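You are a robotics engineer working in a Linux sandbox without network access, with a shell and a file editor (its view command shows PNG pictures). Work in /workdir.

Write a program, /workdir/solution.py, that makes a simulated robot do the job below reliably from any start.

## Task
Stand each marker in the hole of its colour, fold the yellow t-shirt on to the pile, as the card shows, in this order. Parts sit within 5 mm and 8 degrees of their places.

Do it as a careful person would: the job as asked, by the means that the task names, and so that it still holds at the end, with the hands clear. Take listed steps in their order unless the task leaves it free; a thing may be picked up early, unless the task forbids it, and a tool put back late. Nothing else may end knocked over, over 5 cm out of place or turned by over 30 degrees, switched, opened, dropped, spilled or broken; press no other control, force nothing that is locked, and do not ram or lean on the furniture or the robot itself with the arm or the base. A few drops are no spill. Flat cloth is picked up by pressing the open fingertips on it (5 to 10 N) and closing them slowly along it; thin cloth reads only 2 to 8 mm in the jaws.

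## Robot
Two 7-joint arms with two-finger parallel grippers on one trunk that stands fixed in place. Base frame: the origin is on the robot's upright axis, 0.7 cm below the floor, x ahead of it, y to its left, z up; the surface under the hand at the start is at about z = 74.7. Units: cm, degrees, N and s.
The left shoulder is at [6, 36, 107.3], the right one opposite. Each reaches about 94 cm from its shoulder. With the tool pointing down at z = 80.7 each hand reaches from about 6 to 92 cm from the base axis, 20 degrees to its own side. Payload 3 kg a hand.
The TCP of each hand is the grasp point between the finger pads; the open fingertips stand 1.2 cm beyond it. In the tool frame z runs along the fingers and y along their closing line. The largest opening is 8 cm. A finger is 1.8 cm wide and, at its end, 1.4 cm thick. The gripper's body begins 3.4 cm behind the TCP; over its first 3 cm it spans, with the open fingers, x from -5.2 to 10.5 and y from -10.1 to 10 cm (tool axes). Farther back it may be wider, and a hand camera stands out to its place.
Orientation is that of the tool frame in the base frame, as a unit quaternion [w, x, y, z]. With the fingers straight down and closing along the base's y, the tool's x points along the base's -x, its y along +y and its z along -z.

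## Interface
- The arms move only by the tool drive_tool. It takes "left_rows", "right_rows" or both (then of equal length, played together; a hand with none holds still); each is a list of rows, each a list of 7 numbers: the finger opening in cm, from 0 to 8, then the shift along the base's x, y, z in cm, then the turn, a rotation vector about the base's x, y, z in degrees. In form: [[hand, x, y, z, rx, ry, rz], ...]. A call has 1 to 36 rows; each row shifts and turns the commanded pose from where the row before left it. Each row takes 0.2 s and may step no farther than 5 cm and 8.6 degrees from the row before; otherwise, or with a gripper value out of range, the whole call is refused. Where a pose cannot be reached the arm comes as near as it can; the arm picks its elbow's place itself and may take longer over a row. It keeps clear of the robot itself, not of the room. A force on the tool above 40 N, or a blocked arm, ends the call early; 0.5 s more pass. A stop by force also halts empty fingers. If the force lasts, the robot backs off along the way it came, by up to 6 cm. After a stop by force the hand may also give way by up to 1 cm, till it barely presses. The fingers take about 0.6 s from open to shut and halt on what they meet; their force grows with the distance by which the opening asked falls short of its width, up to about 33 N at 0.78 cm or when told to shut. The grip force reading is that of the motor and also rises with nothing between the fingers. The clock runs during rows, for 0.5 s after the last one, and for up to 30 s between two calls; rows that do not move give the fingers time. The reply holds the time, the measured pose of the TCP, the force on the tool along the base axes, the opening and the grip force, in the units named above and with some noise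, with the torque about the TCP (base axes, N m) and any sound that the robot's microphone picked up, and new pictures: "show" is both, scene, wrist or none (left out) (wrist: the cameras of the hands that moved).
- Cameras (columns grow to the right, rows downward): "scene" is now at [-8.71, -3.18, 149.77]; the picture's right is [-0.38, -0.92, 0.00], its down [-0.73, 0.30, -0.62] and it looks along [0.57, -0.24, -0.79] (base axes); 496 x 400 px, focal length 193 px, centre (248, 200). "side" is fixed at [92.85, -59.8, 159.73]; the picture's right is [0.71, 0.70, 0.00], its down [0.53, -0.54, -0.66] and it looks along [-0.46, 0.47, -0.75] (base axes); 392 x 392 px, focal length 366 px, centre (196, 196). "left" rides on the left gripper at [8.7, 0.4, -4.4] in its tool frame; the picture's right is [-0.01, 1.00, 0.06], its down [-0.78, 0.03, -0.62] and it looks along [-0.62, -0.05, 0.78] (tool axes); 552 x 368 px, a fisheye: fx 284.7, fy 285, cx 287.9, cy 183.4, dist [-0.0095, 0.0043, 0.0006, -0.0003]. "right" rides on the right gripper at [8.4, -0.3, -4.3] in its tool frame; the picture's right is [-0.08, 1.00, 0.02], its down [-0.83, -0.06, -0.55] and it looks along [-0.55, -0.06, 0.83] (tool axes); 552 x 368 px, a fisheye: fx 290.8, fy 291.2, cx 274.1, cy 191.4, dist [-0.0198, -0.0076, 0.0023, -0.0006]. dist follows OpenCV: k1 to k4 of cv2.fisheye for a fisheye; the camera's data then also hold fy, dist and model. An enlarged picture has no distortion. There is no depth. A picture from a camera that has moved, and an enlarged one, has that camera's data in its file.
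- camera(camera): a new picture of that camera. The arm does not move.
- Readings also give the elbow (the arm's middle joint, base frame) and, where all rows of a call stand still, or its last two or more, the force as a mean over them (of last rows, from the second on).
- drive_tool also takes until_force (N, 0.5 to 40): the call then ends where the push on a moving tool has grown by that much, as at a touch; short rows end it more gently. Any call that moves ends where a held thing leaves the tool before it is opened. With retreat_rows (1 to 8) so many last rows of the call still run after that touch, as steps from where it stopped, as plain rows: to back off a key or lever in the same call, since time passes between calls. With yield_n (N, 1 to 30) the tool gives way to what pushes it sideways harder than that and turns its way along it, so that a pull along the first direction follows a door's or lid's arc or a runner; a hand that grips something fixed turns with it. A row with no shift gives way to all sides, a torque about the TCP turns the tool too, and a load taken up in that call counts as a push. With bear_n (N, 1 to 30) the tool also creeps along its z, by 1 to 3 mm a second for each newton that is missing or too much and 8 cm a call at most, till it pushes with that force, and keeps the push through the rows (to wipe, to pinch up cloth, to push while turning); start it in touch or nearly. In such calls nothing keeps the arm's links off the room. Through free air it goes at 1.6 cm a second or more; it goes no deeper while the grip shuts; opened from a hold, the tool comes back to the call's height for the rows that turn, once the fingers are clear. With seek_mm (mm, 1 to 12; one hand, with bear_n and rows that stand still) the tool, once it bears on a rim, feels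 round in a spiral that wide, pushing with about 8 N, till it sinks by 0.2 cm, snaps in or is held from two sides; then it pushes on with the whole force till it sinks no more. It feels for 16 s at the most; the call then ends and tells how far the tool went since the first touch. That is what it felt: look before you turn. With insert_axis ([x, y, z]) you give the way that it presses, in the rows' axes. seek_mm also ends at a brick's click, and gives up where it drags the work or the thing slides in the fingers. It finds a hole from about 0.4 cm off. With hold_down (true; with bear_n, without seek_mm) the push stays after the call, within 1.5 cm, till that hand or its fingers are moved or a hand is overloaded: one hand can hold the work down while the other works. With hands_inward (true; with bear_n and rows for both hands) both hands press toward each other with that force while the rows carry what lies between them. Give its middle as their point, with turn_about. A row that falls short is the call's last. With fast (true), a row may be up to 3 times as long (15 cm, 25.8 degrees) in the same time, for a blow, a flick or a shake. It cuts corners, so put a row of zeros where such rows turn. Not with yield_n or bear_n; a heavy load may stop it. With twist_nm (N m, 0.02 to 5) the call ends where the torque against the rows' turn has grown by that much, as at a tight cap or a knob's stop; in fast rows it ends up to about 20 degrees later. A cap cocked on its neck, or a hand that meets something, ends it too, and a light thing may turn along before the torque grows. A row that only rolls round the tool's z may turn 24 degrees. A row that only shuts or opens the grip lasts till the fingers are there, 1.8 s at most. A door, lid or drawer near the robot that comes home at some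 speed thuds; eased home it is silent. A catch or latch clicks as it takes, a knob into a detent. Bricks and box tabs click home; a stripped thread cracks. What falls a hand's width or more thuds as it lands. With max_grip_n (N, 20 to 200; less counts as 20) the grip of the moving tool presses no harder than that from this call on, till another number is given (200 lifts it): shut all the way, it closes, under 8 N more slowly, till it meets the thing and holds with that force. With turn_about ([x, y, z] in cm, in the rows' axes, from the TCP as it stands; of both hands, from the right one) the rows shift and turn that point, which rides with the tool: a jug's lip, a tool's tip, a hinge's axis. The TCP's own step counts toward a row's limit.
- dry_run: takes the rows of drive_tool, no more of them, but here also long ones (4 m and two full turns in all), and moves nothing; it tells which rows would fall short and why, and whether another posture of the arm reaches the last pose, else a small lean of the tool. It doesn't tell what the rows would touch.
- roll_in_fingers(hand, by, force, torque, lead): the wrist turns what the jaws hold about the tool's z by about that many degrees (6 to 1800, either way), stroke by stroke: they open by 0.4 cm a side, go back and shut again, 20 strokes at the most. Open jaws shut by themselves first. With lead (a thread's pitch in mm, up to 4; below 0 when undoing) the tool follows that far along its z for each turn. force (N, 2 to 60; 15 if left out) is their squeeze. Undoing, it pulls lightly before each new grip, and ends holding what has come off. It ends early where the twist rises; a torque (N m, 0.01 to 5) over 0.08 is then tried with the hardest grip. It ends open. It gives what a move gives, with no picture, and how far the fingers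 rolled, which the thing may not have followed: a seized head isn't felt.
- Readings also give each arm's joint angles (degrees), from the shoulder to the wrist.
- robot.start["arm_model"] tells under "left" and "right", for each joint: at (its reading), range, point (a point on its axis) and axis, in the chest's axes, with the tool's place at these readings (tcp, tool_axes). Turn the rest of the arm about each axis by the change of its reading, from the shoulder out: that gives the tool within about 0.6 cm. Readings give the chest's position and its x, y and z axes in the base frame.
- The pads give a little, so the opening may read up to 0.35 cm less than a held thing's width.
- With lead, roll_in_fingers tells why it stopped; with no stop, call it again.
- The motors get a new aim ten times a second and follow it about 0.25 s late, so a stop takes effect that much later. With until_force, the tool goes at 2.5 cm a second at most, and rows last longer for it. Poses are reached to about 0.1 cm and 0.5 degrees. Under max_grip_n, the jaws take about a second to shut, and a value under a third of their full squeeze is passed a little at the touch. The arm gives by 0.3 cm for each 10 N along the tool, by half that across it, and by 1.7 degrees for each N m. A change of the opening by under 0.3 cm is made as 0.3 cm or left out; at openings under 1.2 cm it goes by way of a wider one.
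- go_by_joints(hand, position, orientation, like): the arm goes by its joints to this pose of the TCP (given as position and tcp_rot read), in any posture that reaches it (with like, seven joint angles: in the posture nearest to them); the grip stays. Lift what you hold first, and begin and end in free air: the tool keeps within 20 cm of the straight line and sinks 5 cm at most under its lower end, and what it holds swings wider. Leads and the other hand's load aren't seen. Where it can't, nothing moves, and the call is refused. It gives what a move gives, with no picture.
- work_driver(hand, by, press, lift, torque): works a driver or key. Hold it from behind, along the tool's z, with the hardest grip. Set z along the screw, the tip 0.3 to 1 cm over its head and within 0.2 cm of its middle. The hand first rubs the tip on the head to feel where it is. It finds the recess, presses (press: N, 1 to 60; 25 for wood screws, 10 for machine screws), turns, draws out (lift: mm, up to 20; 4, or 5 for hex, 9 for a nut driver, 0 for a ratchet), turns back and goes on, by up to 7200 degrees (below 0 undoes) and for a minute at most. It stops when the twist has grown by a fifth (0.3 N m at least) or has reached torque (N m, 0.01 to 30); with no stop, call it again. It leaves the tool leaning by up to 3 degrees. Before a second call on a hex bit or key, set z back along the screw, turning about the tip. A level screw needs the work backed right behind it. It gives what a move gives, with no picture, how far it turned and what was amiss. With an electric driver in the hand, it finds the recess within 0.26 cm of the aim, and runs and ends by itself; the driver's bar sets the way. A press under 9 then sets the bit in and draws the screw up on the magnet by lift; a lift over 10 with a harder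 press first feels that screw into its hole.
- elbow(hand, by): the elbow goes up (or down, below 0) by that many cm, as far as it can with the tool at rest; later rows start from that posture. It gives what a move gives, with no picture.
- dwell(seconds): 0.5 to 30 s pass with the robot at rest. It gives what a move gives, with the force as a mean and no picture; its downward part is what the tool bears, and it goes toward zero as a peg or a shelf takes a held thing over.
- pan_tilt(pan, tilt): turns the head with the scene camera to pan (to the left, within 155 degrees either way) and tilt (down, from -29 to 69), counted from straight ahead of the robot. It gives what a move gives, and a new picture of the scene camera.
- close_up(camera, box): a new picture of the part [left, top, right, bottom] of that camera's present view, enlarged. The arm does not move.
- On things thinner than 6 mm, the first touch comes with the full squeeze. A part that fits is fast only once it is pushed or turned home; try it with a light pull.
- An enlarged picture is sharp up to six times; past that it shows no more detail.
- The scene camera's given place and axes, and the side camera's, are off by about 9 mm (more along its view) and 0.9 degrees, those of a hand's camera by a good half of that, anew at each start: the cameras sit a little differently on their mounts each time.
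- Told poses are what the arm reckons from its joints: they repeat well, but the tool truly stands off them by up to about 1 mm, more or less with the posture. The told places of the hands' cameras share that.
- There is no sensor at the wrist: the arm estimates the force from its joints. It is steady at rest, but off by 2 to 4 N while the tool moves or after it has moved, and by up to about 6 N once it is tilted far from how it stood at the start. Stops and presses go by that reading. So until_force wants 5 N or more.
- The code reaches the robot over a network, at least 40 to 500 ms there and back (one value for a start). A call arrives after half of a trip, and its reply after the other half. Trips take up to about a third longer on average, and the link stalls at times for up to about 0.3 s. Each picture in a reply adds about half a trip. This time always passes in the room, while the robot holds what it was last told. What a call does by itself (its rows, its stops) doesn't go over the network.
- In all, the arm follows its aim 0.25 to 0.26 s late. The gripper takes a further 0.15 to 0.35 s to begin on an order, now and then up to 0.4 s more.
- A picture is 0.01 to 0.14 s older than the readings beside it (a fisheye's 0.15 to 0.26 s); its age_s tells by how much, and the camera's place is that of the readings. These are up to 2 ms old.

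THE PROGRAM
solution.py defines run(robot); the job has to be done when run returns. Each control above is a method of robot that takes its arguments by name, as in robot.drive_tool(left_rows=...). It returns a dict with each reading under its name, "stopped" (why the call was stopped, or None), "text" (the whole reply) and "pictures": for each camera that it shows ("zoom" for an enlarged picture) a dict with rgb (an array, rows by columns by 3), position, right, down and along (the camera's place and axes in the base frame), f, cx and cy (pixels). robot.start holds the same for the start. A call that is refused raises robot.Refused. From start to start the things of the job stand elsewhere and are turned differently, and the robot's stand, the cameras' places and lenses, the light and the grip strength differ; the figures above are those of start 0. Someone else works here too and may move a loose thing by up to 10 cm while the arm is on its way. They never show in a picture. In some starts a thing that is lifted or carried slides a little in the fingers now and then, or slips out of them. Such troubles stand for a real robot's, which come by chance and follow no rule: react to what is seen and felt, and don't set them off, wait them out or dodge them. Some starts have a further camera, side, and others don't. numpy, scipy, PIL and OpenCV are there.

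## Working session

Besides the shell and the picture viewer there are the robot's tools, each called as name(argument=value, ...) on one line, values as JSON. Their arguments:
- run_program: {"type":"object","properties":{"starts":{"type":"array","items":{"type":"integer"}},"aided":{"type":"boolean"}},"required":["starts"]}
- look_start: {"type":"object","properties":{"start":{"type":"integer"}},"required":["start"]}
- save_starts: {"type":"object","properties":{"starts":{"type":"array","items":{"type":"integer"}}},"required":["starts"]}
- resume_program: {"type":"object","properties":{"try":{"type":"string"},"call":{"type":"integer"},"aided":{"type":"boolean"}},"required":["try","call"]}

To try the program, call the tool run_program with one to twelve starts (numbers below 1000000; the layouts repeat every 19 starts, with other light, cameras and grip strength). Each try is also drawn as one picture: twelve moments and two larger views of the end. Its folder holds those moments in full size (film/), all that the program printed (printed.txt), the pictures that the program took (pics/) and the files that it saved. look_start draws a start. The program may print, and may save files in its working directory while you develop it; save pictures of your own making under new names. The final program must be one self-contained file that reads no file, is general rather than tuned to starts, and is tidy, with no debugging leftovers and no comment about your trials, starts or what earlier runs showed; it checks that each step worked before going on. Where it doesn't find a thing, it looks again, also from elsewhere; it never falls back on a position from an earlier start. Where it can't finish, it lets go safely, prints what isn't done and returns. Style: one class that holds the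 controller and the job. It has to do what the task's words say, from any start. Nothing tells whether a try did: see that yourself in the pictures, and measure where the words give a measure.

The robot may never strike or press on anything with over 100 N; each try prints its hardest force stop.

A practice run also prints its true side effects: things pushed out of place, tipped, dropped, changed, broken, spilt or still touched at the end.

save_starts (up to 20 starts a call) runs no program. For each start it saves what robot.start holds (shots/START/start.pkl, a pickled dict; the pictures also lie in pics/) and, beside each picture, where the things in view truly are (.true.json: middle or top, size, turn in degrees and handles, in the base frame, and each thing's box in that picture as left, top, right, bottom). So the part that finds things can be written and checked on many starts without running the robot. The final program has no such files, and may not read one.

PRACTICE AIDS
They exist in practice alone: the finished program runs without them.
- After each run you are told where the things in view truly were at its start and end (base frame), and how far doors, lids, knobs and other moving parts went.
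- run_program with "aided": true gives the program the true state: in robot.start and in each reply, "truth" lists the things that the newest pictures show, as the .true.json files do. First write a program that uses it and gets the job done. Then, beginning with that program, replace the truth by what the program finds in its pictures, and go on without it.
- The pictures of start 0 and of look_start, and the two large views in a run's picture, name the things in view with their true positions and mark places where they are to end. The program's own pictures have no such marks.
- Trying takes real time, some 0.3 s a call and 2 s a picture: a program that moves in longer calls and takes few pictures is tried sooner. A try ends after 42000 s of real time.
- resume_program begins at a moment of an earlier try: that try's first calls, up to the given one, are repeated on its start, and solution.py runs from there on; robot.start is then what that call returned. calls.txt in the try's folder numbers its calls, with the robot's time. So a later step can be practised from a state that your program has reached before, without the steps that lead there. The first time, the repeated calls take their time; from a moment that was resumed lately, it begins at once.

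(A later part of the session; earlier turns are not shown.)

```bash
cd /workdir; cat src/p5.py
```

```text
    # -------------------------------------------------------------- folding

    def fold_over(self, grasps, outward, travel, rise, low, lean):
        """Lifts a pinched edge high, sets it down farther in, leaning with it, and lets go."""
        def held(inward, heights, lean, tilt=None):
            goals = {}
            for (hand, grasp), back, height in zip(grasps.items(), np.broadcast_to(inward, 2), np.broadcast_to(heights, 2)):
                point = at(grasp[:2] - back * heading(outward), self.table + TIP + height)
                goals[hand] = turned(pose(point, grasp[3], grasp[4] if tilt is None else tilt), lean * at(heading(outward - 90), 0))
            return self.feasible(goals)

        apart = lean_apart(self.span())
        self.carry([held(0.3, 1.5, 0), held(np.minimum(np.subtract(rise, 0.5), travel), rise, 0, apart),
                    held(travel, low, lean, apart)], step=2.8)
        self.let_go(grasps, -3 * heading(outward))

    def side_grasps(self, seen, body, side, more):
        """Pinches that scoop up a side of the shirt: the left hand's by the hem, the right hand's at the sleeve."""
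        frame, outward = axes(body.angle) * [[1], [side]], body.angle + 90 * side
        along, across = ((seen.outline - body.middle) @ frame.T).T
        hem = np.median(along[(along > 10) & (across > 6) & (across < 13)])
        backs = np.array([2.6, 4, 5.5, 7.5, 10])
        points = [edge_point(seen.outline, body.middle + [hem - back, 15] @ frame, outward, 0.7 + more) for back in backs]
        turns = side * np.array([0, -20, 20, -40, 40, -65, 65, -90, 90])
        grasps = {"left": self.grasp_pose("left", points, body.angle - 180 + turns[:5], 3 + more, costs=backs)[1]}
        options = []
        for inset in (0.9 + more, 2.8, 4.2, 5.6):
            points = np.array([edge_point(seen.outline, body.middle + [a, 18] @ frame, outward, inset) for a in range(-13, -3)])
            along, across = ((points - body.middle) @ frame.T).T
            costs = 2 * np.abs(along + 11) - across + inset + 10 * excess(2, grid_values(self.map_grid, self.room, points))
            options.append(self.grasp_pose("right", points, body.angle + turns[:4 if inset < 2.5 else 9], 3 + more, costs=costs))
        return dict(grasps, right=min(options, key=lambda option: option[0])[1])

    def fold_side(self, seen, body, side, line):
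        """Folds a side over the back, that far from the middle line; the hem end is made a little narrower."""
        for misses in range(3):
            grasps = self.side_grasps(seen, body, side, 0.4 * misses)
            if self.pinch(grasps):
                out = np.array([side * (grasps[h][:2] - body.middle) @ heading(body.angle + 90) for h in HANDS])
                flap = out - [self.pile.width / 2 + 0.3, line]
                return self.fold_over(grasps, body.angle + 90 * side, 2 * flap - 0.4, flap + [3.5, 0.7 + 0.3 * side],
                                      [2.6, 3.3 - 0.3 * side], 30)
            seen = self.look_at_shirt()
            body = followed(body, seen.outline, side)
        raise RuntimeError("a side of the t-shirt could not be pinched")

    def fold_sides(self, seen, body):
        """Folds both sides in, evenly about the collar; the second sleeve has to go over the first."""
        half, collar = self.pile.width / 2 + 0.6, 0.8 * collar_offset(seen.outline, body)
        self.fold_side(seen, body, 1, half + collar)
        seen = self.look_at_shirt(0.8)
        self.fold_side(seen, followed(body, seen.outline, -1), -1, half - collar - 0.8)

    def look_at_strip(self, strip):
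        """The shirt with its sides folded in, and its box; the sleeves stand too high for the head camera's slant."""
        seen = self.shirt_from_above(strip.middle, 1.2, "right", strip.angle - 90, 46)
        return seen, box_around(seen.outline, strip.angle)

    def tuck_in(self, strip):
        """Folds in what sticks out of the strip's sides."""
        for tucks_left in range(3, -1, -1):
            seen, strip = self.look_at_strip(strip)
            collar = strip.middle + [-strip.length / 2, collar_offset(seen.outline, strip)] @ axes(strip.angle)
            spine = bearing(waist(seen.outline, strip, 6) - collar)
            along, across = ((seen.outline - collar) @ axes(spine).T).T
            out = np.abs(across) - self.pile.width / 2 - 0.4
            for side in (1, -1):
                lower = (side * across > 4) & (along > 24) & (along < along.max() - 3)
                out[lower] -= min(np.percentile(out[lower], 30), 0)
            tip, beyond = out.argmax(), max(out.max(), np.ptp(across) - self.pile.width - 0.4)
            if beyond < 1.8 or not tucks_left:
                break
            outward = spine + 90 * np.sign(across[tip])
            options = [(*self.grasp_pose(hand, seen.outline[tip] - 1.2 * heading(outward),
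                                         outward + np.array([90, -90, 60, -60, 120, -120]), 3.6), hand) for hand in HANDS]
            _, grasp, hand = min(options, key=lambda option: option[0])
            if self.pinch({hand: grasp}):
                travel = abs(across[tip]) - 4.5
                try:
                    self.fold_over({hand: grasp}, outward, travel, travel / 2 + 2, 3.2, 25)
                except RuntimeError:
                    self.let_go([hand])
        if beyond > 3.5 or strip.length < 38:
            raise RuntimeError("the sides of the t-shirt are not folded in")
        return seen, strip

    def fold_hem_up(self, seen, strip):
        """Lays the strip's hem on its shoulders with both hands; returns the box of the packet."""
        for misses in range(3):
            frame = axes(strip.angle)
            corners = {h: strip.middle + [strip.length / 2, (corner - strip.middle) @ frame[1]] @ frame
                       for h, corner in end_corners(seen.outline, strip.angle).items()}
            grasps = self.corner_grasps(seen, corners, 3.8 + 0.6 * misses, 1.2 + 0.6 * misses)
            if self.pinch(grasps):
                points, shoulders = np.array([grasps[h][:2] for h in HANDS]), waist(seen.outline, strip, -11)
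                flap = (points - strip.middle) @ frame[0] + strip.length / 2 - self.pile.length - 0.3
                self.fold_over(grasps, bearing(points.mean(0) - shoulders), 2 * flap, flap - 2, 3.2, 15)
                return box_around(self.shirt_from_above(shoulders, 1.5).outline, strip.angle)
            seen, strip = self.look_at_strip(strip)
        raise RuntimeError("the hem could not be pinched")

    def make_packet(self):
        self.park()
        self.free_fingers()
        seen, body = self.spread_shirt()
        self.fold_sides(seen, body)
        packet = self.fold_hem_up(*self.tuck_in(body))
        if abs(packet.length - self.pile.length) > 3.5 or abs(packet.width - self.pile.width) > 3:
            raise RuntimeError("the folded t-shirt is not of the pile's size")
        return packet

    # ---------------------------------------------------------- on the pile

    def laying(self, back, width):
        """The hands' way that turns the hanging packet over and ends that far back on the pile.

        The more the right hand has to lean out, the later the packet touches down, so it is aimed farther on.
        """
        def way(middle):
            return [self.both_hands(abreast(middle + (along - back) * heading(angle), angle, width), angle, PILE_HEIGHT + height, lead)
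                    for along, height, lead in ((21, 26, 10), (21, 22.5, 10), (16.5, 18.5, 12), (5, 8, 18), (0, 3.0, 18))]

        angle = self.pile.angle
        lean = tool_axes(way(self.pile.middle)[1]["right"][3:6])[:2, 2] @ heading(angle)
        return way(self.pile.middle + excess(lean, 0.25) * np.array([4, -2.8]) @ axes(angle))

    def handy_pile_place(self, packet):
        """A place for the pile, few and short strokes away, at which both hands reach over it."""
        strokes = np.array([(along, across) for along in (0, *range(-24, -3)) for across in (0, *range(-28, -3))])
        places = self.pile.middle + strokes @ axes(self.pile.angle)
        cost = 2 * (strokes != 0).sum(1) + norm(strokes) / 8
        farthest = at(places + [13, -8] @ axes(self.pile.angle), self.table + PILE_HEIGHT + 24)
        reach = norm(farthest - shoulder("right"))
        cost += 0.3 * excess(reach, 82) + 2 * excess(reach, 88.5)
        board = places[:, None] + box_points((-13.5, 13.5), (-11, 11), 4) @ axes(self.pile.angle)
        along, across = np.moveaxis(np.abs((board - packet.middle) @ axes(packet.angle).T), -1, 0)
        apart = np.maximum(along - packet.length / 2, across - packet.width / 2).min(1)
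        free = grid_values(self.map_grid, signed_distance(self.on_top & ~self.tall, 0.4), board).min(1)
        cost += strokes.any(1) * (1.5 + excess(6, apart) ** 2 / 3 + 3 * excess(1, free)
                                  + 0.3 * excess(42, norm(places - shoulder("left")[:2])))
        return places[cost.argmin()]

    def board_corner(self):
        """A bare spot on the pile's board, by its left shoulder, in the pile's axes."""
        return np.array([self.pile.rims[0] - 1.5, self.pile.rims[90] - 1.4])

    def stroke(self, start, shift, angle):
        """How the left hand slides the pile's board by a shift in its own axes, and at what cost.

        The open fingertips push an edge of the board; only toward the collar the shut ones draw it by a corner.
        """
        drawn, turn = shift[0] > 0, 0 if shift[0] else -90 * np.sign(shift[1])
        end, away = start + shift @ axes(angle), heading(angle + turn)
        out = self.board_corner() @ axes(angle) if drawn else (self.pile.rims[turn] + 0.5) * away
        options = []
        for tilt, cost in ((-20, 0.5), (36, 1.0 * drawn), (-10, 3), (-4, 5)):
            yaw = near(angle + turn + 180 * (tilt < 0), easy_yaw("left", end + out))
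            tool = tool_axes([yaw, tilt, 0])
            shape = HAND_SHAPE @ tool.T
            points = at([start + out + 2 * away * (not drawn), end + out], self.table + 0.2 + 1.2 * drawn - shape[:, 2].min())
            stretch = stretch_of("left", points, tool[:, 2])
            cost += (excess(32, stretch) + 2 * excess(stretch, 68) + excess(np.abs(yaw - easy_yaw("left", points)), 145)).sum()
            cost += 20 * grid_values(self.map_grid, self.tall, points[:, None] + shape).max()
            options.append(SimpleNamespace(cost=cost, drawn=drawn, away=away, end=end,
                                           poses=[pose(p, yaw, tilt, grip=0 if drawn else 8) for p in points]))
        return min(options, key=lambda option: option.cost)

    def slide_board(self, middle, angle):
        """Makes the first of the strokes, in their easier order, that take the pile to a place; returns where it leads."""
        ahead, left = (middle - self.pile.middle) @ axes(angle).T
        slant = ahead * (ahead > 0.9) * self.board_corner()[1] / self.board_corner()[0]
        shifts = [np.array(s) for s in ((ahead, slant), (0, left - slant)) if norm(s) > 0.9]
        routes = [[self.stroke(self.pile.middle, shift, angle)] for shift in shifts]
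        if len(shifts) == 2:
            for route, shift in zip(routes, shifts[::-1]):
                route.append(self.stroke(route[0].end, shift, angle))
        stroke = min(routes, key=lambda route: sum(stroke.cost for stroke in route))[0]
        start, end = stroke.poses
        if self.come_to({"left": start}):
            if not stroke.drawn:
                self.move({"left": [end, end, end + pose(at(stroke.away, 0))]}, step=0.9)
            else:
                self.move({"left": start - pose(1.3 * UP)}, step=0.12, until_force=8)
                end[2] = self.aim["left"][2]
                if 0.3 < start[2] - end[2] < 1.15:
                    self.move({"left": [self.aim["left"]] * 3 + [end]}, step=0.9, rest=1, bear_n=14)
            self.move({"left": [self.changed("left", 0.8 * UP), self.changed("left", at(1.5 * stroke.away, 7))]}, step=1.5)
        return stroke.end

    def slide_pile(self, middle, angle, within=1.3):
        """Slides the pile to a place, following the picture on its top; returns whether it came near."""
        def view(cam, centre, half, angle):
            grid = level_plane(centre, self.table + PILE_HEIGHT + 1, (half, half), 0.2, angle)
            return grid, np.dstack(yellowness(sample(cam, grid)))

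        def follow(spot):
            cam, matches = self.from_above(spot), []
            for turn in angle + np.arange(-40, 41, 2):
                grid, seen = view(cam, spot, 20 + norm(spot - self.pile.middle), turn)
                _, score, _, corner = cv2.minMaxLoc(cv2.matchTemplate(seen, top, cv2.TM_CCOEFF_NORMED))
                matches.append((score, turn, grid_points(grid, np.add(corner, len(top) / 2))[:2]))
            _, self.pile.angle, self.pile.middle = max(matches, key=lambda match: match[0])
            self.pile_spot = self.pile.middle
            return norm(spot - self.pile.middle) < 3

        top = view(self.from_above(self.pile.middle), self.pile.middle, 12, self.pile.angle)[1]
        for more in np.arange(0, 1.5, 0.2):
            if norm(middle - self.pile.middle) > within + more and not follow(self.slide_board(middle, angle)):
                follow(self.pile.middle)
        self.map_room()
        return norm(middle - self.pile.middle) < 4 and abs(angle - self.pile.angle) < 20

    def take_packet(self, packet):
        """Pinches the packet's fold and lifts it till it hangs; returns how far from its middle and how wide it is held."""
        for misses in range(3):
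            packet = box_around(self.shirt_from_above(packet.middle, 1.5).outline, packet.angle)
            out, width = packet.length / 2 - 1.7 - 0.5 * misses, max(packet.width - 4.4, 12.4)
            fold = packet.middle + out * heading(packet.angle)
            grasps = self.paired_grasps(abreast(fold, packet.angle, width), packet.angle, 4.4)
            if self.pinch({h: g + pose(0.3 * UP, roll=-10 * SIDE[h]) for h, g in grasps.items()}):
                self.carry([self.both_hands(abreast(fold - back * heading(packet.angle), part * packet.angle, width),
                                            part * packet.angle, height, lead)
                            for back, part, height, lead in ((0.5, 1, 4, -10), (6, 1, 16, 0), (7, 0.85, 22, 0), (7, 0.5, 31, 0))], step=3)
                return out - 0.9, width + 0.5
        raise RuntimeError("the folded t-shirt could not be pinched")

    def lay_on_pile(self, packet):
        """Turns the packet over on to the pile, which is first slid within reach if need be."""
        self.look_at_pile()
        place = self.handy_pile_place(packet)
        if norm(place - self.pile.middle) > 1:
            self.pile_home = self.pile_home or (self.pile.middle, self.pile.angle)
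            self.slide_pile(place, self.pile.angle, within=2)
            self.look_at_pile()
        way = self.laying(*self.take_packet(packet))
        self.carry(way[:1] * 3, step=3)
        self.carry(way[1:], step=2.5)
        self.let_go(HANDS, -2.5 * heading(self.pile.angle))

    def pat(self, edge):
        """Pushes a side of the shirt in, a little past the pile's edge, with the sides of the open fingertips."""
        beside = np.clip(edge.where - 4.5 * np.sign(edge.where), 6 - edge.span / 2, edge.span / 2 - 6)
        points = [at(self.pile.middle + [edge.half + out, beside] @ axes(edge.outward), self.table + PILE_HEIGHT + TIP + up)
                  for out, up in ((edge.most + 2.6, -0.4), (1.0, -0.4), (-0.3, 0.1))]
        cost, hand, yaw, tilt = min((self.pinch_cost(hand, points[0], yaw, tilt, hindered=0), hand, yaw, tilt)
                                    for hand in HANDS for yaw, tilt in ((edge.outward, 11), (edge.outward + 180, -11)))
        start, *push = (pose(p, near(yaw, easy_yaw(hand, points[0])), tilt, grip=8) for p in points)
        self.park(HANDS[hand == "left"])
        if cost < 12 and self.come_to({hand: start}):
            self.move({hand: push + push[::-1] + [start]}, step=0.6)
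        self.park("right")

    def square_up(self, slack):
        """Pats the shirt on to the pile's edges; returns what is not neat about it, allowing that much more."""
        for pats_left in range(3, -1, -1):
            seen = self.shirt_from_above(self.pile.middle, PILE_HEIGHT + 1.4)
            collar, left, fold, right = edges = edges_beyond(seen.outline, self.pile)
            edge = max(edges if collar.most > 1.6 else edges[1:], key=lambda e: e.most)
            if not (pats_left and 1.2 < edge.most < 4):
                break
            self.pat(edge)
        box = box_around(seen.outline, self.pile.angle)
        picture = (seen.grid[seen.picture][:, :2] - box.middle) @ heading(box.angle + 90)
        flaws = {
            "does not show its picture in the middle": not seen.face_up or abs(picture.mean()) > 1.7 + slack,
            "is not of the pile's size": max(abs(collar.most + fold.most), abs(left.most + right.most)) > 1.9 + slack,
            "is not on the pile's edges": max(abs(e.most) for e in edges) > 1.8 + slack,
            "is not square": abs(box.angle - self.pile.angle) > 7 or seen.area < 0.86 * box.length * box.width,
            "has a part that sticks out": max(e.most - e.main for e in edges_beyond(seen.outline, box)[1:]) > 1.25 + slack / 2}
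        return [f"the t-shirt {flaw}" for flaw, found in flaws.items() if found]

    def clear_pile(self):
        """Takes the shirt off the pile, pinching it where it lies thickest, and lays it on the table."""
        for _ in range(3):
            with suppress(RuntimeError):
                cam = self.from_above(self.pile.middle)
                grid = level_plane(self.pile.middle, self.table + PILE_HEIGHT + 1, (28, 36), 0.2)
                seen = self.shirt_in(cam, grid, self.tones_in(cam, grid))
                top = self.pile.middle + box_points((-10, 10), (-8, 8)) @ axes(self.pile.angle)
                if seen is None or grid_values(grid, seen.mask, top).mean() < 0.02:
                    return
                spot = grid.reshape(-1, 3)[signed_distance(seen.mask, 0.2).argmax()]
                grasp = self.cleared(pose(at(spot, self.table), -90, grip=4)) + pose(2 * UP)
                if self.come_to({"left": grasp}) and self.gather(["left"]):
                    self.carry([{"left": reaching("left", self.changed("left", z=self.table + 45))}], step=2.5)
                    self.trail_down("left", self.hang_from("left", self.middle))
            self.put_down()

    def fold_shirt(self):
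        """Folds the shirt on to the pile, anew if it does not lie neatly; returns what is not done."""
        for tries_left in range(5, -1, -1):
            slack = 0.5 - 0.1 * tries_left
            try:
                self.look_at_pile()
                self.lay_on_pile(self.make_packet())
                undone = self.square_up(slack + 0.8 * bool(self.pile_home))
            except Exception as trouble:
                undone = [f"the t-shirt is not folded on to the pile: {trouble}"]
                self.put_down()
            if undone and tries_left:
                self.clear_pile()
            if self.pile_home:
                if self.slide_pile(*self.pile_home):
                    self.pile_home = None
                if not undone and (undone := self.square_up(slack)) and tries_left:
                    self.clear_pile()
            if not undone:
                break
        return undone + ["the pile is not back in its place"] * bool(self.pile_home)

    # -------------------------------------------------------------- the job

    def attempt(self, step, let_go, failure):
        """Runs a step, anew after letting go if it breaks off; returns what is not done."""
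        for _ in range(3):
            try:
                return step() or []
            except Exception as trouble:
                undone = [f"{failure}: {trouble}"]
                with suppress(Exception):
                    let_go()
        return undone

    def run(self):
        markers = partial(self.attempt, self.stand_markers, self.lay_marker_down, "the markers do not all stand")
        undone = self.attempt(self.survey, self.park, "the markers do not stand") or markers()
        if undone:
            undone.append("the t-shirt is not folded")
        else:
            undone = self.attempt(self.fold_shirt, self.put_down, "the t-shirt is not on the pile in its place") + markers()
        self.park()
        print("Not done: " + "; ".join(undone) if undone else "Done.")


def run(robot):
    Job(robot).run()
```

```bash
cd /workdir; sed -n 1,260p src/p4.py
```

```text
    # ------------------------------------------- seeing the pile and the room

    def from_above(self, centre, hand="left", yaw=0, distance=36):
        """A picture that a hand takes straight down on a spot."""
        goal = {hand: reaching(hand, self.viewpoint(at(centre, self.table + 4), distance, yaw, 27))}
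        if not self.travel(goal, rest=3):
            self.park()
            self.travel(goal, rest=3)
        cam = self.hand_picture(hand)
        self.park("right")
        return cam

    def pile_in(self, cam, centre):
        """The pile's middle, the way its collar points, its size and how far its board reaches, or None."""
        grid = level_plane(centre, self.table + PILE_HEIGHT - 1, (26, 26), 0.12)
        r, g, b = log_colours(sample(cam, grid))
        parts = blobs(morph(pile_mask(r, g, b, 97), cv2.MORPH_OPEN, 3), 10000)
        if not parts:
            return None
        top = hull_of(parts[0])
        middle, size, angle = cv2.minAreaRect(outline_of(grid, top).astype(np.float32))
        face = hull_of(blobs(top & (r > np.median(r[top]) + 0.4))[0])
        eyes = morph(face, cv2.MORPH_ERODE, 5) & (r < np.median(r[face]) - 0.7)
        if not eyes.any() or not 15 < min(size) < max(size) < 27:
            return None
        collar = bearing(grid[eyes].mean(0) - grid[face].mean(0))
        angle = near(near(angle + 90 * (size[1] > size[0]), collar, 180), 0)
        wood, rims = np.percentile(((r + g) / 2 - b)[~top], 65), {}
        for turn, half in ((0, max(size) / 2), (90, min(size) / 2), (-90, min(size) / 2)):
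            strip = level_plane(middle + (half + 2.3) * heading(angle + turn), self.table + 0.6, (1.7, 6), 0.1, angle + turn)
            rims[turn] = half + 0.6 + 0.1 * (np.median(yellowness(sample(cam, strip))[0], axis=1) < wood - 0.17).sum()
        return SimpleNamespace(middle=np.array(middle), angle=angle, length=max(size), width=min(size), rims=rims)

    def look_at_pile(self):
        for _ in range(3):
            pile = self.pile_in(self.from_above(self.pile_spot), self.pile_spot)
            if pile is None:
                self.park()
                self.pile_spot = self.find_boards()[0]
                continue
            centred = norm(pile.middle - self.pile_spot) < 5
            self.pile, self.pile_spot = pile, pile.middle
            if centred:
                return self.map_room()
        raise RuntimeError("the pile is not to be seen")

    def map_room(self):
        """Maps how high things stand on the table, and the room between them."""
        grid = self.map_grid[..., :2]
        along, across = np.moveaxis(np.abs((grid - self.pile.middle) @ axes(self.pile.angle).T), -1, 0)
        pile = (along < self.pile.length / 2) & (across < self.pile.width / 2)
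        under_pile = (along < self.pile.length / 2 + 4.5) & (across < self.pile.width / 2 + 1.5)
        row = np.min([norm(grid - point[:2]) for point in np.linspace(*self.row(), 9)], 0)
        card = np.clip(3 * (signed_distance(self.tall, 0.4) + 1), 0, 27)
        self.heights = np.max([0.6 * (self.board | under_pile), (PILE_HEIGHT - 0.3) * pile,
                               5.2 * (row < 4.2), 14.5 * (row < 2.4), card], 0)
        self.room = signed_distance(self.on_top & (self.heights < 1), 0.4)
        self.flat = signed_distance(self.on_top & (self.heights == 0), 0.4)
        between = (grid[..., 1] < self.pile_spot[1]) & (grid[..., 1] > self.board_spot[1])
        self.middle = grid.reshape(-1, 2)[np.where(between, self.flat - 0.6 * np.abs(grid[..., 0] - 52), 0).argmax()]

    def best_place(self, cloth, pairs, ways):
        """The origin and the way of the frame in which a piece of cloth lies best.

        The points of the cloth have to lie clear of everything, and the pairs of
        points (left, right) have to be easy to pinch for the two hands.
        """
        best = (np.inf, None, None)
        for way in ways:
            origins = level_plane(self.middle - cloth.mean(0) @ axes(way), 0, (15, 15), 1.0)[..., :2]
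            points = origins[..., None, :] + cloth @ axes(way)
            cost = (excess(1.5, grid_values(self.map_grid, self.room, points)) ** 2).sum(-1) / 3
            cost += excess(1, grid_values(self.map_grid, self.flat, points)).sum(-1) / 4
            cost += abs(way - np.mean(ways)) / 12 + norm(points.mean(-2) - self.middle) / 10
            for pair in np.array(pairs) @ axes(way):
                facing, lean = bearing(pair[0] - pair[1]) - 90, lean_apart(norm(pair[0] - pair[1]))
                leeway = ([(0, lean + sway) for sway in (0, -8, 8)] if lean
                          else [(turn, tilt) for turn in (0, -30, 30) for tilt in (0, -15, 24)])
                for hand, own, other in zip(HANDS, pair, pair[::-1]):
                    yaw, hindered = facing - 90 * SIDE[hand], 40 if lean or hand == "left" else 16
                    cost += np.min([self.pinch_cost(hand, origins + own, yaw + turn, tilt, hindered)
                                    + abs(turn) / 8 for turn, tilt in leeway], 0)
                    cost += crowding(hand, origins + own, origins + other, 1 if lean else 0) ** 2 / 4
            cost = ndimage.gaussian_filter(cost, 1.8)
            if cost.min() < best[0]:
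                best = (cost.min(), origins.reshape(-1, 2)[cost.argmin()], way)
        return best[1:]

    # ---------------------------------------------------- seeing the shirt

    def shirt_in(self, cam, grid, tones, share=0.5):
        """What a picture shows of the shirt on a grid, given how yellow table and cloth are."""
        res = norm(grid[0, 1] - grid[0, 0])
        image = sample(cam, grid)
        (yellow, red), bright = yellowness(image), log_colours(image)[0]
        stand = np.min([norm(to_height(cam, grid, h[2] - 2) - h + 2 * UP) for h in self.holes.values()], 0)
        level, inland = tones[0] + share * (tones[1] - tones[0]), self.inland(to_height(cam, grid, self.table))
        mask = (yellow > level) & (red < 0.6 * yellow) & (stand > 5)
        overhang = signed_distance(morph(mask & (inland > 0), cv2.MORPH_OPEN, 6), res) > -5
        mask &= (inland > 0) | (overhang & (bright > np.percentile(bright, 80) - 0.88))
        mask &= (inland > 3.5) | (signed_distance(morph(mask, cv2.MORPH_OPEN, 7), res) > -0.6)
        parts = blobs(morph(morph(mask, cv2.MORPH_OPEN, 2), cv2.MORPH_CLOSE, 2), 60 / res ** 2)
        if not parts:
            return None
        cloth = max(parts, key=lambda part: (yellow[part] - level).sum())
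        white = (yellow < min(tones[0] - 0.08, 0.45 * tones[1])) & (bright > np.median(bright[cloth]) - 0.3)
        mask = ndimage.binary_fill_holes(cloth)
        for patch in blobs(morph(white, cv2.MORPH_OPEN, 1) & ~mask, 4 / res ** 2):
            if (patch & hull_of(mask)).sum() > 0.8 * patch.sum():
                mask = ndimage.binary_fill_holes(mask | morph(patch, cv2.MORPH_DILATE, 2))
        picture = morph(mask & (yellow < 0.5 * tones[1]), cv2.MORPH_OPEN, 2)
        return SimpleNamespace(grid=grid, mask=mask, outline=outline_of(grid, mask), middle=grid[mask].mean(0)[:2],
                               area=mask.sum() * res ** 2, yellow=cloth, picture=picture, face_up=picture.sum() * res ** 2 > 15)

    def tones_in(self, cam, grid):
        """How yellow the table and the shirt look in a picture."""
        image = sample(cam, grid)
        yellow, shown = yellowness(image)[0], morph(image.max(-1) > 25, cv2.MORPH_ERODE, 3)
        bare = grid_values(self.map_grid, self.bare & (self.flat > 2), grid) > 0.5
        wood = np.percentile(yellow[shown & bare & (norm(grid[..., :2] - self.middle) < 38)], 35)
        cloth = np.sort(yellow[shown])[-int(80 / norm(grid[0, 1] - grid[0, 0]) ** 2)]
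        return wood, max(np.median(yellow[shown & (yellow >= (wood + cloth) / 2)]), wood + 0.2)

    def look_at_shirt(self, height=0.5):
        """The shirt on the table, with its edges taken to lie at that height."""
        for half in (34, 60):
            grid = level_plane(self.middle, self.table + height, (38, half + 4), 0.2)
            frame = self.middle + np.array([[-32, 0], [-20, half], [-20, -half], [30, half], [30, -half]])
            cam = self.head_picture(at(frame, self.table))
            self.tones = self.tones or self.tones_in(cam, grid)
            seen = self.shirt_in(cam, grid, self.tones)
            if seen and np.abs(seen.outline - self.middle)[:, 1].max() < half:
                return seen
        raise RuntimeError("the yellow t-shirt is not to be seen")

    def shirt_from_above(self, centre, height, *view):
        cam, grid = self.from_above(centre, *view), level_plane(centre, self.table + height, (28, 36), 0.2)
        seen = self.shirt_in(cam, grid, self.tones_in(cam, grid), 0.58)
        if seen is None:
            raise RuntimeError("the t-shirt is not where it was laid")
        return seen

    def look_at_hanging(self, hands):
        """The cloth that hangs from the hands, seen in the upright plane through them."""
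        top = np.mean([self.aim[h][:3] for h in hands], 0)
        grid = plane(top - (28 + TIP) * UP, UP, (0, 1, 0), (28, 20), 0.2)
        seen = self.shirt_in(self.head_picture(grid[::18, ::18]), grid, self.tones)
        if seen is None or not self.holds(hands):
            raise RuntimeError("the t-shirt slipped out of the fingers")
        seen.length = top[2] - grid[seen.mask][:, 2].min() - 3
        seen.by_hem = seen.yellow[20:35, 60:140].mean() > 0.9 and seen.mask[40:170, 40:160].mean() > 0.96
        seen.face_up = seen.picture[110:210, 60:140].sum() * 0.2 ** 2 > 15
        return seen

    # --------------------------------------------------- handling the cloth

    def cleared(self, goal):
        """The goal, raised till the hand touches nothing."""
        points = goal[:3] + HAND_SHAPE @ tool_axes(goal[3:6]).T
        sunk = self.table + 0.3 + grid_values(self.map_grid, self.heights, points) - points[:, 2]
        return goal + pose(max(sunk.max(), 0) * UP)

    def feasible(self, goals):
        """The goals, leaning and raised as far as the arms need to reach them and to keep clear."""
        for hand, other in zip(goals, reversed(goals)):
            own = goals[hand][:2]
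            lean = min(3 * crowding(hand, own, goals[other][:2], 4), 20) * at(unit(own - shoulder(hand)[:2]), 0)
            goals = {h: turned(g, -SIDE[h] * lean) for h, g in goals.items()}
        return {h: self.cleared(reaching(h, g)) for h, g in goals.items()}

    def pinch_cost(self, hand, points, yaw, tilt, hindered=np.inf):
        """How hard it is for a hand to pinch at these points of the table; things in its way cost hindered at most."""
        points, tool = at(points, self.table + TIP), tool_axes([yaw, tilt, 0])
        shape = points[..., None, :] + HAND_SHAPE @ tool.T
        sunk = (self.table + grid_values(self.map_grid, self.heights, shape) - shape[..., 2]).max(-1)
        stretch, twist = stretch_of(hand, points, tool[:, 2]), np.abs(near(yaw - easy_yaw(hand, points), 0))
        from_other_arm = norm((points - shoulder(hand) * [1, -1, 1])[..., :2])
        return (abs(tilt) / 8 + excess(twist, 100) / 15 + excess(30, stretch) + excess(31, from_other_arm) ** 2 / 3
                + excess(stretch, 68) ** 2 / 2 + np.minimum(20 * excess(sunk, 1.0), hindered))

    def grasp_pose(self, hand, points, yaws, opening, tilts=(0, -10, 12, -20, 24), costs=0.0):
        """The easiest pinch at one of the points, and its cost; the first yaws are preferred."""
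        points = np.atleast_2d(points)
        cost = np.array([[self.pinch_cost(hand, points, yaw, tilt) + costs + rank for tilt in tilts]
                         for rank, yaw in enumerate(yaws)])
        i, k, n = np.unravel_index(cost.argmin(), cost.shape)
        yaw = near(yaws[i], easy_yaw(hand, points[n]))
        return cost.min(), self.cleared(pose(at(points[n], self.table + TIP), yaw, tilts[k], 0, opening)) + pose(0.3 * UP)

    def both_hands(self, points, facing, height, lead=0.0):
        """Poses of both hands side by side, cameras outward, leaning apart if they are close.

        The fingers close along the facing direction and point that way by lead.
        """
        tilt = lean_apart(norm(points["left"] - points["right"]))
        return self.feasible({h: pose(at(points[h], self.table + height), facing - 90 * SIDE[h], tilt, lead * SIDE[h])
                              for h in HANDS})

    def holds(self, hands):
        return all(0.08 < self.gap(h) < 2.5 for h in hands)

    def can_pinch(self, hand, grasp):
        return self.pinch_cost(hand, grasp, *grasp[3:5]) < 20

    def come_to(self, grasps):
        """Sets the fingers down, with no arm's shoulder joint turned round."""
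        self.travel(grasps)
        for hand, grasp in grasps.items():
            if abs(self.now[hand + "_joint angles"][0]) > 100:
                above = reaching(hand, self.changed(hand, z=self.table + 30))
                self.move({hand: above}, skips=0)
                self.unwind(hand, above)
                self.travel({hand: grasp})
        return all(norm((g - self.aim[h])[:2]) < 1 and self.aim[h][2] - g[2] < 2.5 for h, g in grasps.items())

    def pinch(self, grasps):
        """Presses the open fingers on the cloth and shuts them; lets go unless all hold."""
        if not all(self.can_pinch(h, g) for h, g in grasps.items()):
            return False
        if self.come_to(grasps) and self.gather(grasps):
            return True
        self.let_go(grasps)
        return False

    def gather(self, hands):
        """Closes the pressed fingers slowly along the cloth; a hand that stays empty tries once more, wider."""
        openings = {h: self.aim[h][6] for h in hands}
        for again in (False, True):
            if again:
                self.move({h: [self.changed(h, UP), self.changed(h, UP, grip=o), self.changed(h, 0.3 * UP, grip=o)]
                           for h, o in openings.items()}, step=1)
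            drop = max(self.aim[h][2] - self.table - TIP - grid_values(self.map_grid, self.heights, [self.aim[h]])[0]
                       for h in openings)
            rest = int(np.clip(3.2 + 3 * drop, 4, 14))
            ways = {h: [self.aim[h]] * rest + [self.changed(h, grip=grip) for grip in (*np.linspace(o, 1.3, 5)[1:], 0)]
                    for h, o in openings.items()}
            if not self.move(ways, bear_n=7) or max(self.gap(h) for h in ways) > 1.2:
                self.move({h: self.changed(h, grip=0) for h in ways})
            openings = {h: min(o + 1.6, 8) for h, o in openings.items() if not self.holds([h])}
            if not openings:
                return True
        return False

    def carry(self, way, step=3.5):
        """Takes the cloth through a list of poses of one hand or both."""
        arrived = self.move({h: [goals[h] for goals in way] for h in way[0]}, step=step)
        if not self.holds(way[0]):
            raise RuntimeError("the t-shirt slipped out of the fingers")
        if not arrived and max(norm((g - self.aim[h])[:3]) for h, g in way[-1].items()) > 3:
            raise RuntimeError("the hands could not carry the t-shirt all the way")

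    def let_go(self, hands, sweep=(0, 0)):
        """Opens the fingers, strokes the pinched cloth flat by a sweep and leaves."""
        self.move({h: [self.changed(h, grip=3.5), self.cleared(reaching(h, self.changed(h, at(sweep, 0.1), grip=3.5))),
                       reaching(h, self.changed(h, at(sweep, 9), grip=3.5)),
                       reaching(h, self.changed(h, at(sweep, 0), z=max(self.aim[h][2] + 9, self.table + 20), grip=3.5))]
                   for h in hands}, step=(4, 1.5, 3, 4.8), skips=1)
        self.park(*hands)
```

```bash
cd /workdir; sed -n 260,500p src/p4.py; cat src/dbg.py
```

```text
    def on_line(self, hand, along, height):
        """A pose over the line across the free table that leads to that hand's side."""
        point = self.middle - [3, 0] + max(along, -34 - SIDE[hand] * self.middle[1]) * heading(105 * SIDE[hand])
        return self.feasible({hand: pose(at(point, self.table + height), -90 * SIDE[hand])})

    def hang_from(self, hand, over):
        """Lifts the cloth over a spot till it hangs freely from one hand; returns its length."""
        height = max(self.table + 25, self.aim[hand][2])
        self.carry([{hand: reaching(hand, pose(at(over, height), self.aim[hand][3]))},
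                    self.on_line(hand, -6, 55), self.on_line(hand, -10, 55), self.on_line(hand, -11, 55)], step=4.5)
        return float(np.clip(self.look_at_hanging([hand]).length, 22, 48))

    def trail_down(self, hand, length):
        """Lays the hanging cloth out in a line and lets go."""
        end = min(length / 2 + 3, 20)
        self.carry([self.on_line(hand, end - back, height) for back, height in (
            (length + 9, length + 5), (0.45 * length + 6, 0.8 * length), (4, 0.4 * length), (0, 4))], step=4.5)
        self.dropped_at = [self.aim[hand][:2].copy()]
        self.let_go([hand])

    def put_down(self):
        """Sets down whatever the hands still hold, on the free part of the table."""
        hands = [h for h in HANDS if self.aim[h][6] == 0 and self.holds([h])]
        if len(hands) == 1:
            self.park(HANDS[hands[0] == "left"])
        if hands and max(self.aim[h][2] for h in hands) > self.table + 15:
            shift = at(self.middle - np.mean([self.aim[h][:2] for h in hands], 0), 0)
            self.move({h: [reaching(h, self.changed(h, part * shift, z=self.table + height))
                           for part, height in ((0, 52), (1, 52), (1, 10))] for h in hands})
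        if hands:
            self.let_go(hands)
        self.park()

    # ------------------------------------------------------------ spreading

    def tip_grasp(self, hand, seen, tip, opening):
        """A pinch across an end of the cloth that sticks out."""
        cloth = seen.grid[seen.mask][:, :2]
        outward = bearing(tip - cloth[norm(cloth - tip) < 9].mean(0))
        point = seated(seen.grid, seen.mask & (self.inland(seen.grid) > 0), tip - 1.5 * heading(outward), outward + 90, opening)
        return self.grasp_pose(hand, point, outward + np.array([180, 0, 145, 215, 35, -35, 90, -90]), opening)

    def free_fingers(self):
        """If the shirt is not on the table, it may have caught on a finger: the other hand pulls it off."""
        for hand, other in (HANDS, HANDS[::-1]):
            with suppress(RuntimeError):
                return self.look_at_shirt()
            way = [self.on_line(hand, *spot)[hand] + pose(0 * UP, grip=4) for spot in ((23, 60), (-16, 52), (5, 36), (23, 21))]
            self.move({hand: way})
            with suppress(RuntimeError):
                seen = self.look_at_shirt()
                tip = seen.outline[norm(seen.outline - way[-1][:2]).argmax()]
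                self.pinch({other: self.tip_grasp(other, seen, tip, 5)[1]})
            self.move({hand: way[0]}, step=1.5)
            self.put_down()

    def hang_up(self, height):
        """Lifts what both hands hold and turns it across the robot's view."""
        left, right = (self.aim[h][:2] for h in HANDS)
        middle, width, facing = (left + right) / 2, norm(left - right), near(bearing(left - right) - 90, 0)
        start = self.both_hands(abreast(middle, facing, width), facing, 2)
        way = []
        for part in np.linspace(0.1, 1, 10):
            risen, turned = min(1.0, 1.5 * part), excess(part, 0.2) / 0.8
            turn = facing * (1 - turned)
            goals = self.both_hands(abreast(middle + turned * (self.middle - middle), turn, width), turn, height * risen)
            way.append({h: g + (1 - risen) * (self.aim[h] - start[h]) for h, g in goals.items()})
        self.carry(way, step=4.8)

    def span(self):
        return norm(self.aim["left"][:2] - self.aim["right"][:2])

    def draw_apart(self, width):
        """Widens the hands to that span, or till the cloth is taut."""
        height = self.aim["left"][2] - self.table
        if self.span() < width:
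            self.move(self.both_hands(abreast(self.middle, 0, width), 0, height), step=0.35, until_force=5)
            if self.now["stopped"]:
                self.move(self.both_hands(abreast(self.middle, 0, self.span() - 1.2), 0, height))

    def lay_out(self, end, trail, length, facing):
        """Lowers the hanging cloth so that this length of it trails from the hands in the direction trail."""
        left, right = (self.aim[h][:3] for h in HANDS)
        middle, width, high = (left + right)[:2] / 2, norm(left - right) - 0.6, left[2] - self.table
        first = end + (length + 3) * heading(trail)
        way = [self.both_hands(abreast(middle + part * (first - middle), part * facing, width), part * facing, high)
               for part in np.linspace(0.2, 1, 5)]
        for along, height in ((length + 2, length + 2.5), *np.linspace((length - 5, length - 3), (4, 7), 7), (0, 3)):
            way.append(self.both_hands(abreast(end + along * heading(trail), facing, width), facing, height))
        self.carry(way, step=3.7)
        self.let_go(HANDS)

    def spread_ends(self):
        """Draws the two held ends apart and lays the cloth between them on the table."""
        cloth = np.vstack([np.linspace((along, -half), (along, half), 6) for along, half in ((0, 25), (15, 21), (30, 16))])
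        pairs = [(along, half) * TWINS for along, half in ((0, 21), (27, 14), (33, 14))]
        end, trail = self.best_place(cloth, pairs, range(-25, 26, 5))
        self.dropped_at = None
        self.draw_apart(45)
        ends = abreast(end, trail, self.span())
        self.lay_out(end, trail, 31, trail)
        self.dropped_at = list(ends.values())

    def spread_by_far_ends(self, seen, vagary):
        """Hangs the shirt from an end, chosen with that much chance; its lowest point is then a sleeve or a hem corner."""
        tips = seen.outline[cv2.convexHull(seen.outline.astype(np.float32), returnPoints=False)[:, 0]]
        behind = excess(unit(tips - seen.middle) @ unit(seen.middle - self.head["position"][:2]), 0.2)
        if self.dropped_at is None:
            score = norm(tips - seen.middle) - 12 * behind * (seen.area < 650)
        else:
            score = norm(tips[:, None] - self.dropped_at).min(1)
        score += self.chance.normal(0, vagary, len(tips))
        options = [(*self.tip_grasp(hand, seen, tips[i], 3.6 + min(self.misses, 3)), score[i], hand)
                   for i in np.argsort(-score)[:8] for hand in HANDS]
        _, grasp, _, hand = min(options, key=lambda option: option[0] - option[2])
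        least, self.dropped_at = 39 if self.dropped_at is None else 33, None
        if not self.pinch({hand: grasp}):
            return False
        other, across = HANDS[hand == "left"], heading(105 * SIDE[hand])
        length = self.hang_from(hand, seen.middle)
        if length > least:
            self.carry([self.on_line(hand, along, height)
                        for along, height in ((-16, length + 4), (5, 0.8 * length), (23, 0.48 * length))], step=4.5)
            for opening in (3.6, 5):
                seen = self.look_at_shirt()
                tip = seen.outline[(seen.outline @ across).argmin()]
                if (self.aim[hand][:2] - tip) @ across < 22:
                    break
                if self.pinch({other: self.tip_grasp(other, seen, tip, opening)[1]}):
                    self.hang_up(40)
                    self.spread_ends()
                    return True
            self.carry([self.on_line(hand, 0, length + 4)], step=4.5)
        self.trail_down(hand, length)
        return True

    def spread_by_sleeves(self, seen, cuffs):
        cuffs = sorted(cuffs, key=lambda cuff: -cuff[1])
        grasps = {h: self.tip_grasp(h, seen, cuff, 3.4 + min(self.misses, 2))[1] for h, cuff in zip(HANDS, cuffs)}
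        if not self.pinch(grasps):
            return False
        self.hang_up(40)
        self.spread_ends()
        return True

    def paired_grasps(self, points, facing, opening):
        """Pinches of both hands side by side; where they are close they lean apart, and both a little to the freer side."""
        lean, yaws = lean_apart(norm(points["left"] - points["right"])), {h: facing - 90 * SIDE[h] for h in HANDS}
        if lean:
            choices = [{h: [lean + SIDE[h] * sway] for h in HANDS} for sway in (0, 5, -5, 10, -10)]
        else:
            choices = [{h: [-18] if SIDE[h] * facing > 60 else [0, -10, 12, -20, 24] for h in HANDS}]
        best = min(({h: self.grasp_pose(h, points[h], [yaws[h]], opening, tilts[h]) for h in HANDS} for tilts in choices),
                   key=lambda pair: round(pair["left"][0] + pair["right"][0], 3))
        return {h: pose(g[:3], yaws[h], *g[4:]) for h, (_, g) in best.items()}

    def corner_grasps(self, seen, corners, opening, inset):
        """Pinches of both hands that scoop up an edge near its corners, that far inside it."""
        facing = near(bearing(corners["left"] - corners["right"]) - 90, 0)
        middle, width = (corners["left"] + corners["right"]) / 2, norm(corners["left"] - corners["right"])
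        outward = near(facing, bearing(middle - seen.middle), 180)
        points = abreast(middle, facing, max(width - 2 * inset - 0.8, 12.4))
        return self.paired_grasps({h: edge_point(seen.outline, p, outward, inset) for h, p in points.items()}, facing, opening)

    def folding_place(self):
        """Where to lay the hem, and which way it points: aslant, so that both hands reach a side or an end."""
        cloth = np.vstack([SHIRT, (SHIRT + np.roll(SHIRT, 1, 0)) / 2, box_points((-14, 14), (-8, 8), 9)])
        cloth = cloth * [-1, 0.96] - [20, 0]
        ends = [(along, 6.7) * TWINS for along in (0.5, -20, -37)]
        sides = [[(-1.3, 14.8 * side), (-28, 21.5 * side)] for side in (1, -1)]
        return self.best_place(cloth, ends + sides, range(20, 66, 5))

    def spread_by_hem(self, seen, corners):
        """Lays the shirt face down with its collar toward the robot.

        If it hangs the wrong way round for that, it is laid sideways, so that the hands can change corners.
        Its shoulders touch the table with their back first, so that the sleeves do not curl under.
        """
        more = 0.6 * min(self.misses, 3)
        for _ in range(2):
            grasps = self.corner_grasps(seen, corners, 3.0 + more, 1.1 + more)
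            if not self.pinch({h: g if self.can_pinch(h, g) else self.tip_grasp(h, seen, corners[h], 3.4)[1]
                               for h, g in grasps.items()}):
                return False
            self.hang_up(46)
            self.draw_apart(28.3)
            hanging = self.look_at_hanging(HANDS)
            if not hanging.by_hem:
                self.spread_ends()
                return True
            if not hanging.face_up:
                break
            side = 1 if self.middle[1] > 0 else -1
            hem = np.array([(0, 13.5), (0, -13.5)])
            end, trail = self.best_place(box_points((-2, 34), (-15, 15), 8), [hem, -hem], side * np.arange(80, 101, 5))
            self.lay_out(end, trail, 24, trail)
            seen = self.look_at_shirt()
            corners = end_corners(seen.outline, trail + 180)
        else:
            return True
        self.carry([self.both_hands(abreast(self.middle + [ahead, 0], 0, self.span()), 0, height)
                    for ahead, height in ((9, 44), (4, 39), (-14, 20), (-14, 20), (4, 39), (4, 46))], step=4)
        end, facing = self.folding_place()
        self.lay_out(end, facing + 180, 40, facing)
        return True

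    def spread_shirt(self):
        """Unfolds the shirt step by step till it lies ready for folding; returns it and the box of its body."""
        done, self.misses = [], 0
        for _ in range(18):
            seen = self.look_at_shirt()
            lay, share = fit_lay(seen.outline, folded=False)
            if share > 0.86:
                body = box_around(seen.outline, near(lay[2] + 180, 0), (0.52, 0.92))
                flat = turned_in(seen, body) < 1.1 and abs(collar_offset(seen.outline, body)) < 2.8
                if done[-1:] == ["hem"] and flat and not seen.face_up and 10 < body.angle < 78:
                    return seen, body
                hem, cuffs = ([corner_of(seen.outline, lay, c, side) for side in (-1, 1)] for c in (HEM, CUFF_TOP))
            elif seen.area > 560:
                lay, share = fit_lay(seen.outline, folded=True)
                aslant = 14 < abs(near(lay[4], 0, 180)) < 60
                hem = share > 0.87 and not aslant and corners_in_sight(seen.outline, lay, HEM)
                cuffs = share > 0.86 and corners_in_sight(seen.outline, lay, CUFF_TOP) or likely_cuffs(seen.outline, lay)
            else:
                hem = cuffs = None
            if hem and self.misses < 2 and done[-3:] != ["hem"] * 3:
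                step, spread = "hem", partial(self.spread_by_hem, seen, dict(zip(HANDS, sorted(hem, key=lambda c: -c[1]))))
            elif cuffs and abs(cuffs[0] - cuffs[1])[1] > 14 and done[-3:] != ["sleeves"] * 3:
                step, spread = "sleeves", partial(self.spread_by_sleeves, seen, cuffs)
            else:
                step, spread = "ends", partial(self.spread_by_far_ends, seen, self.misses + np.clip(len(done) - 3, 0.3, 5))
            done.append(step)
            try:
                self.misses = 0 if spread() else self.misses + 1
            except RuntimeError:
                self.put_down()
        raise RuntimeError("the t-shirt could not be spread out")


import time, pickle, json, sys
np.set_printoptions(precision=2, suppress=True, linewidth=200)
import os
START = int(os.getcwd().split("start")[-1]) if "start" in os.getcwd() else 0
V = SimpleNamespace(cap=1e9, off=None)
class Cap(BaseException): pass
LOG = open("log.txt", "w")
def log(*a):
    print(*a, file=LOG, flush=True)


class Spy:
    def __init__(self, robot):
        self._r = robot; self.start = robot.start; self.Refused = robot.Refused
        self.n = 0; self.t0 = time.time(); self.truth = robot.start.get("truth", []); self.t = 0

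    def __getattr__(self, name):
        f = getattr(self._r, name)
        def call(**kw):
            r = f(**kw); self.n += 1
            if r.get("pictures") and "truth" in r:
                self.truth = r["truth"]
            who = []; fr = sys._getframe(1)
            while fr and len(who) < 3:
                if fr.f_code.co_name not in ("move", "<listcomp>", "<dictcomp>"): who.append(fr.f_code.co_name)
                fr = fr.f_back
            self.t = r.get("t", self.t)
            hs = [h for h in HANDS if h + "_rows" in kw or kw.get("hand") == h]
            log(f"#{self.n} t={self.t} real={time.time()-self.t0:.0f} {name} {'<'.join(who)}",
                *[f"{h[0]}{r[h+'_position']} F{r[h+'_force']} gap{r[h+'_finger_gap']} q{np.round(r[h+'_joint angles']).astype(int).tolist()}" for h in hs],
                ("STOP " + r["stopped"][:150]) if r.get("stopped") else "")
            tx = r.get("text", "")
            if "short" in tx or "near" in tx or "limit" in tx: log("   TEXT", " | ".join(l for l in tx.split("\n") if not l.startswith(("left_", "right_", "chest", "head", "t:")))[:500])
            return r
        return call

    def thing(self, name="yellow t-shirt"):
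        return next((t for t in self.truth if t["name"] == name), None)


def save(name, im):
    cv2.imwrite(name + ".png", im[..., ::-1] if im.ndim == 3 else im.astype(np.uint8) * (255 if im.dtype == bool else 1))


def dump(job, tag=""):
    d = {k: v for k, v in job.__dict__.items() if k not in ("robot", "now", "views", "im", "imgrid", "last") and not callable(v)}
    pickle.dump(d, open(f"state_{job.robot.n}{tag}.pkl", "wb"))


def restore(robot, blob):
    import zlib, base64
    spy = Spy(robot)
    if "left_position" not in spy.start:
        spy.start = {**spy.start, **spy.dwell(seconds=0.5)}
    j = Dbg(spy)
    j.__dict__.update(pickle.loads(zlib.decompress(base64.b85decode(blob))))
    for h in HANDS: j.aim[h] = j.measured(h)
    return j


_fit = fit_lay
def fit_lay(outline, folded):
    r = _fit(outline, folded); log("fit", folded, r[0], round(r[1], 3)); return r


_box = box_around
def box_around(*a):
    r = _box(*a); log("box", r.middle, np.array([r.angle, r.length, r.width])); return r


class Dbg(Job):
    def look_at_shirt(self, height=0.5):
        s = Job.look_at_shirt(self, height); t = self.robot.thing(); tag = sys._getframe(1).f_code.co_name
        if tag == "spread_shirt" and time.time() - self.robot.t0 > V.cap + 500 * (s.area > 1150): raise Cap()
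        log("seen", tag, round(s.area), s.face_up, t)
        im = sample(self.last, s.grid)
        for i, c in enumerate(t.get('own_corners', []) + [t['neck']] if t and 'neck' in t else []):
            cv2.circle(im, tuple(grid_pixels(s.grid, np.array(c)).round().astype(int).tolist()), 2, [(255,0,0),(255,0,0),(0,0,255),(0,0,255),(0,255,0)][i], -1)
        for p in grid_pixels(s.grid, s.outline[::5]).round().astype(int): im[p[1], p[0]] = 255
        self.im, self.imgrid, self.imname = im, s.grid, f'v{self.robot.n:03d}_{tag}'
        save(self.imname, im); dump(self)
        return s

    def shirt_from_above(self, centre, height, *a):
        s = Job.shirt_from_above(self, centre, height, *a); tag = sys._getframe(1).f_code.co_name; log("above", tag, round(s.area), s.face_up, self.robot.thing())
        im = sample(self.last, s.grid)
        for p in grid_pixels(s.grid, s.outline[::5]).round().astype(int): im[p[1], p[0]] = 255
        c = self.pile.middle + np.array([[1, 1], [1, -1], [-1, -1], [-1, 1]]) * [self.pile.length / 2, self.pile.width / 2] @ axes(self.pile.angle)
        cv2.polylines(im, [grid_pixels(s.grid, c).round().astype(np.int32)], True, (255, 0, 0), 1)
        if tag == "square_up": log("edges", np.array([[e.most, e.main, e.where] for e in edges_beyond(s.outline, self.pile)]).round(1).tolist())
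        self.im, self.imgrid, self.imname = im, s.grid, f'v{self.robot.n:03d}_{tag}'
        save(self.imname, im); dump(self)
        return s

    def square_up(self, slack):
        r = Job.square_up(self, slack); log("FLAWS", r); return r

    def slide_pile(self, *a, **k):
        r = Job.slide_pile(self, *a, **k); log("SLID", r, a, self.pile.middle, self.pile.angle, self.robot.thing("shirt board")); return r

    def slide_board(self, *a):
        log("DRAW", a, self.pile.middle, self.pile.angle, self.robot.thing("shirt board")); return Job.slide_board(self, *a)

    def head_picture(self, points):
        self.last = Job.head_picture(self, points); return self.last

    def look_at_hanging(self, hands):
        r = Job.look_at_hanging(self, hands); t = self.robot.thing(); log("hanging", r.face_up, r.by_hem, round(r.length, 1), round(self.span(), 1), t and np.array([self.aim[hands[0]][2] - c[2] for c in t["own_corners"]]))
        save(f'v{self.robot.n:03d}_hang', sample(self.last, plane(r.grid[140, 100], UP, (0, 1, 0), (28, 28), 0.2))); return r

    def put_down(self):
        log("PUT_DOWN", sys.exc_info()[1]); Job.put_down(self)

    def pinch(self, grasps):
        r = Job.pinch(self, grasps); log("pinch", r, grasps, [self.gap(h) for h in grasps])
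        for g in grasps.values():
            a, b = grid_pixels(self.imgrid, g[:2] + np.outer([-.5, .5], g[6] * heading(g[3] + 90))).round().astype(int).tolist()
            cv2.line(self.im, a, b, (0, 255, 255) if r else (255, 0, 255), 2)
        save(self.imname, self.im)
        return r

    def snap(self, hands=HANDS):
        save(f"s{self.robot.n:03d}", np.vstack([cv2.resize(self.hand_picture(h)["rgb"], (380, 253), interpolation=cv2.INTER_AREA) for h in hands]))

    def hand_picture(self, hand):
        self.last = Job.hand_picture(self, hand); return self.last

    def look_at_pile(self):
        Job.look_at_pile(self); log("pile", self.pile, "middle", self.middle)

    def top(self, tag="top"):
        cam = self.from_above(self.pile_spot); g = level_plane(self.pile_spot, self.table + 6, (19, 19), .1, self.pile.angle)
        im = sample(cam, g); log(tag, self.robot.thing())
        c = self.pile_spot + np.array([[1, 1], [1, -1], [-1, -1], [-1, 1]]) * [self.pile.length / 2, self.pile.width / 2] @ axes(self.pile.angle)
        cv2.polylines(im, [grid_pixels(g, c).round().astype(np.int32)], True, (255, 0, 0), 1)
        save(f'v{self.robot.n:03d}_{tag}', im); self.park()


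def guarded(j, f):
    import traceback
    try: f()
    except (Exception, Cap) as e:
        log(traceback.format_exc()); print("EXC", repr(e))
```

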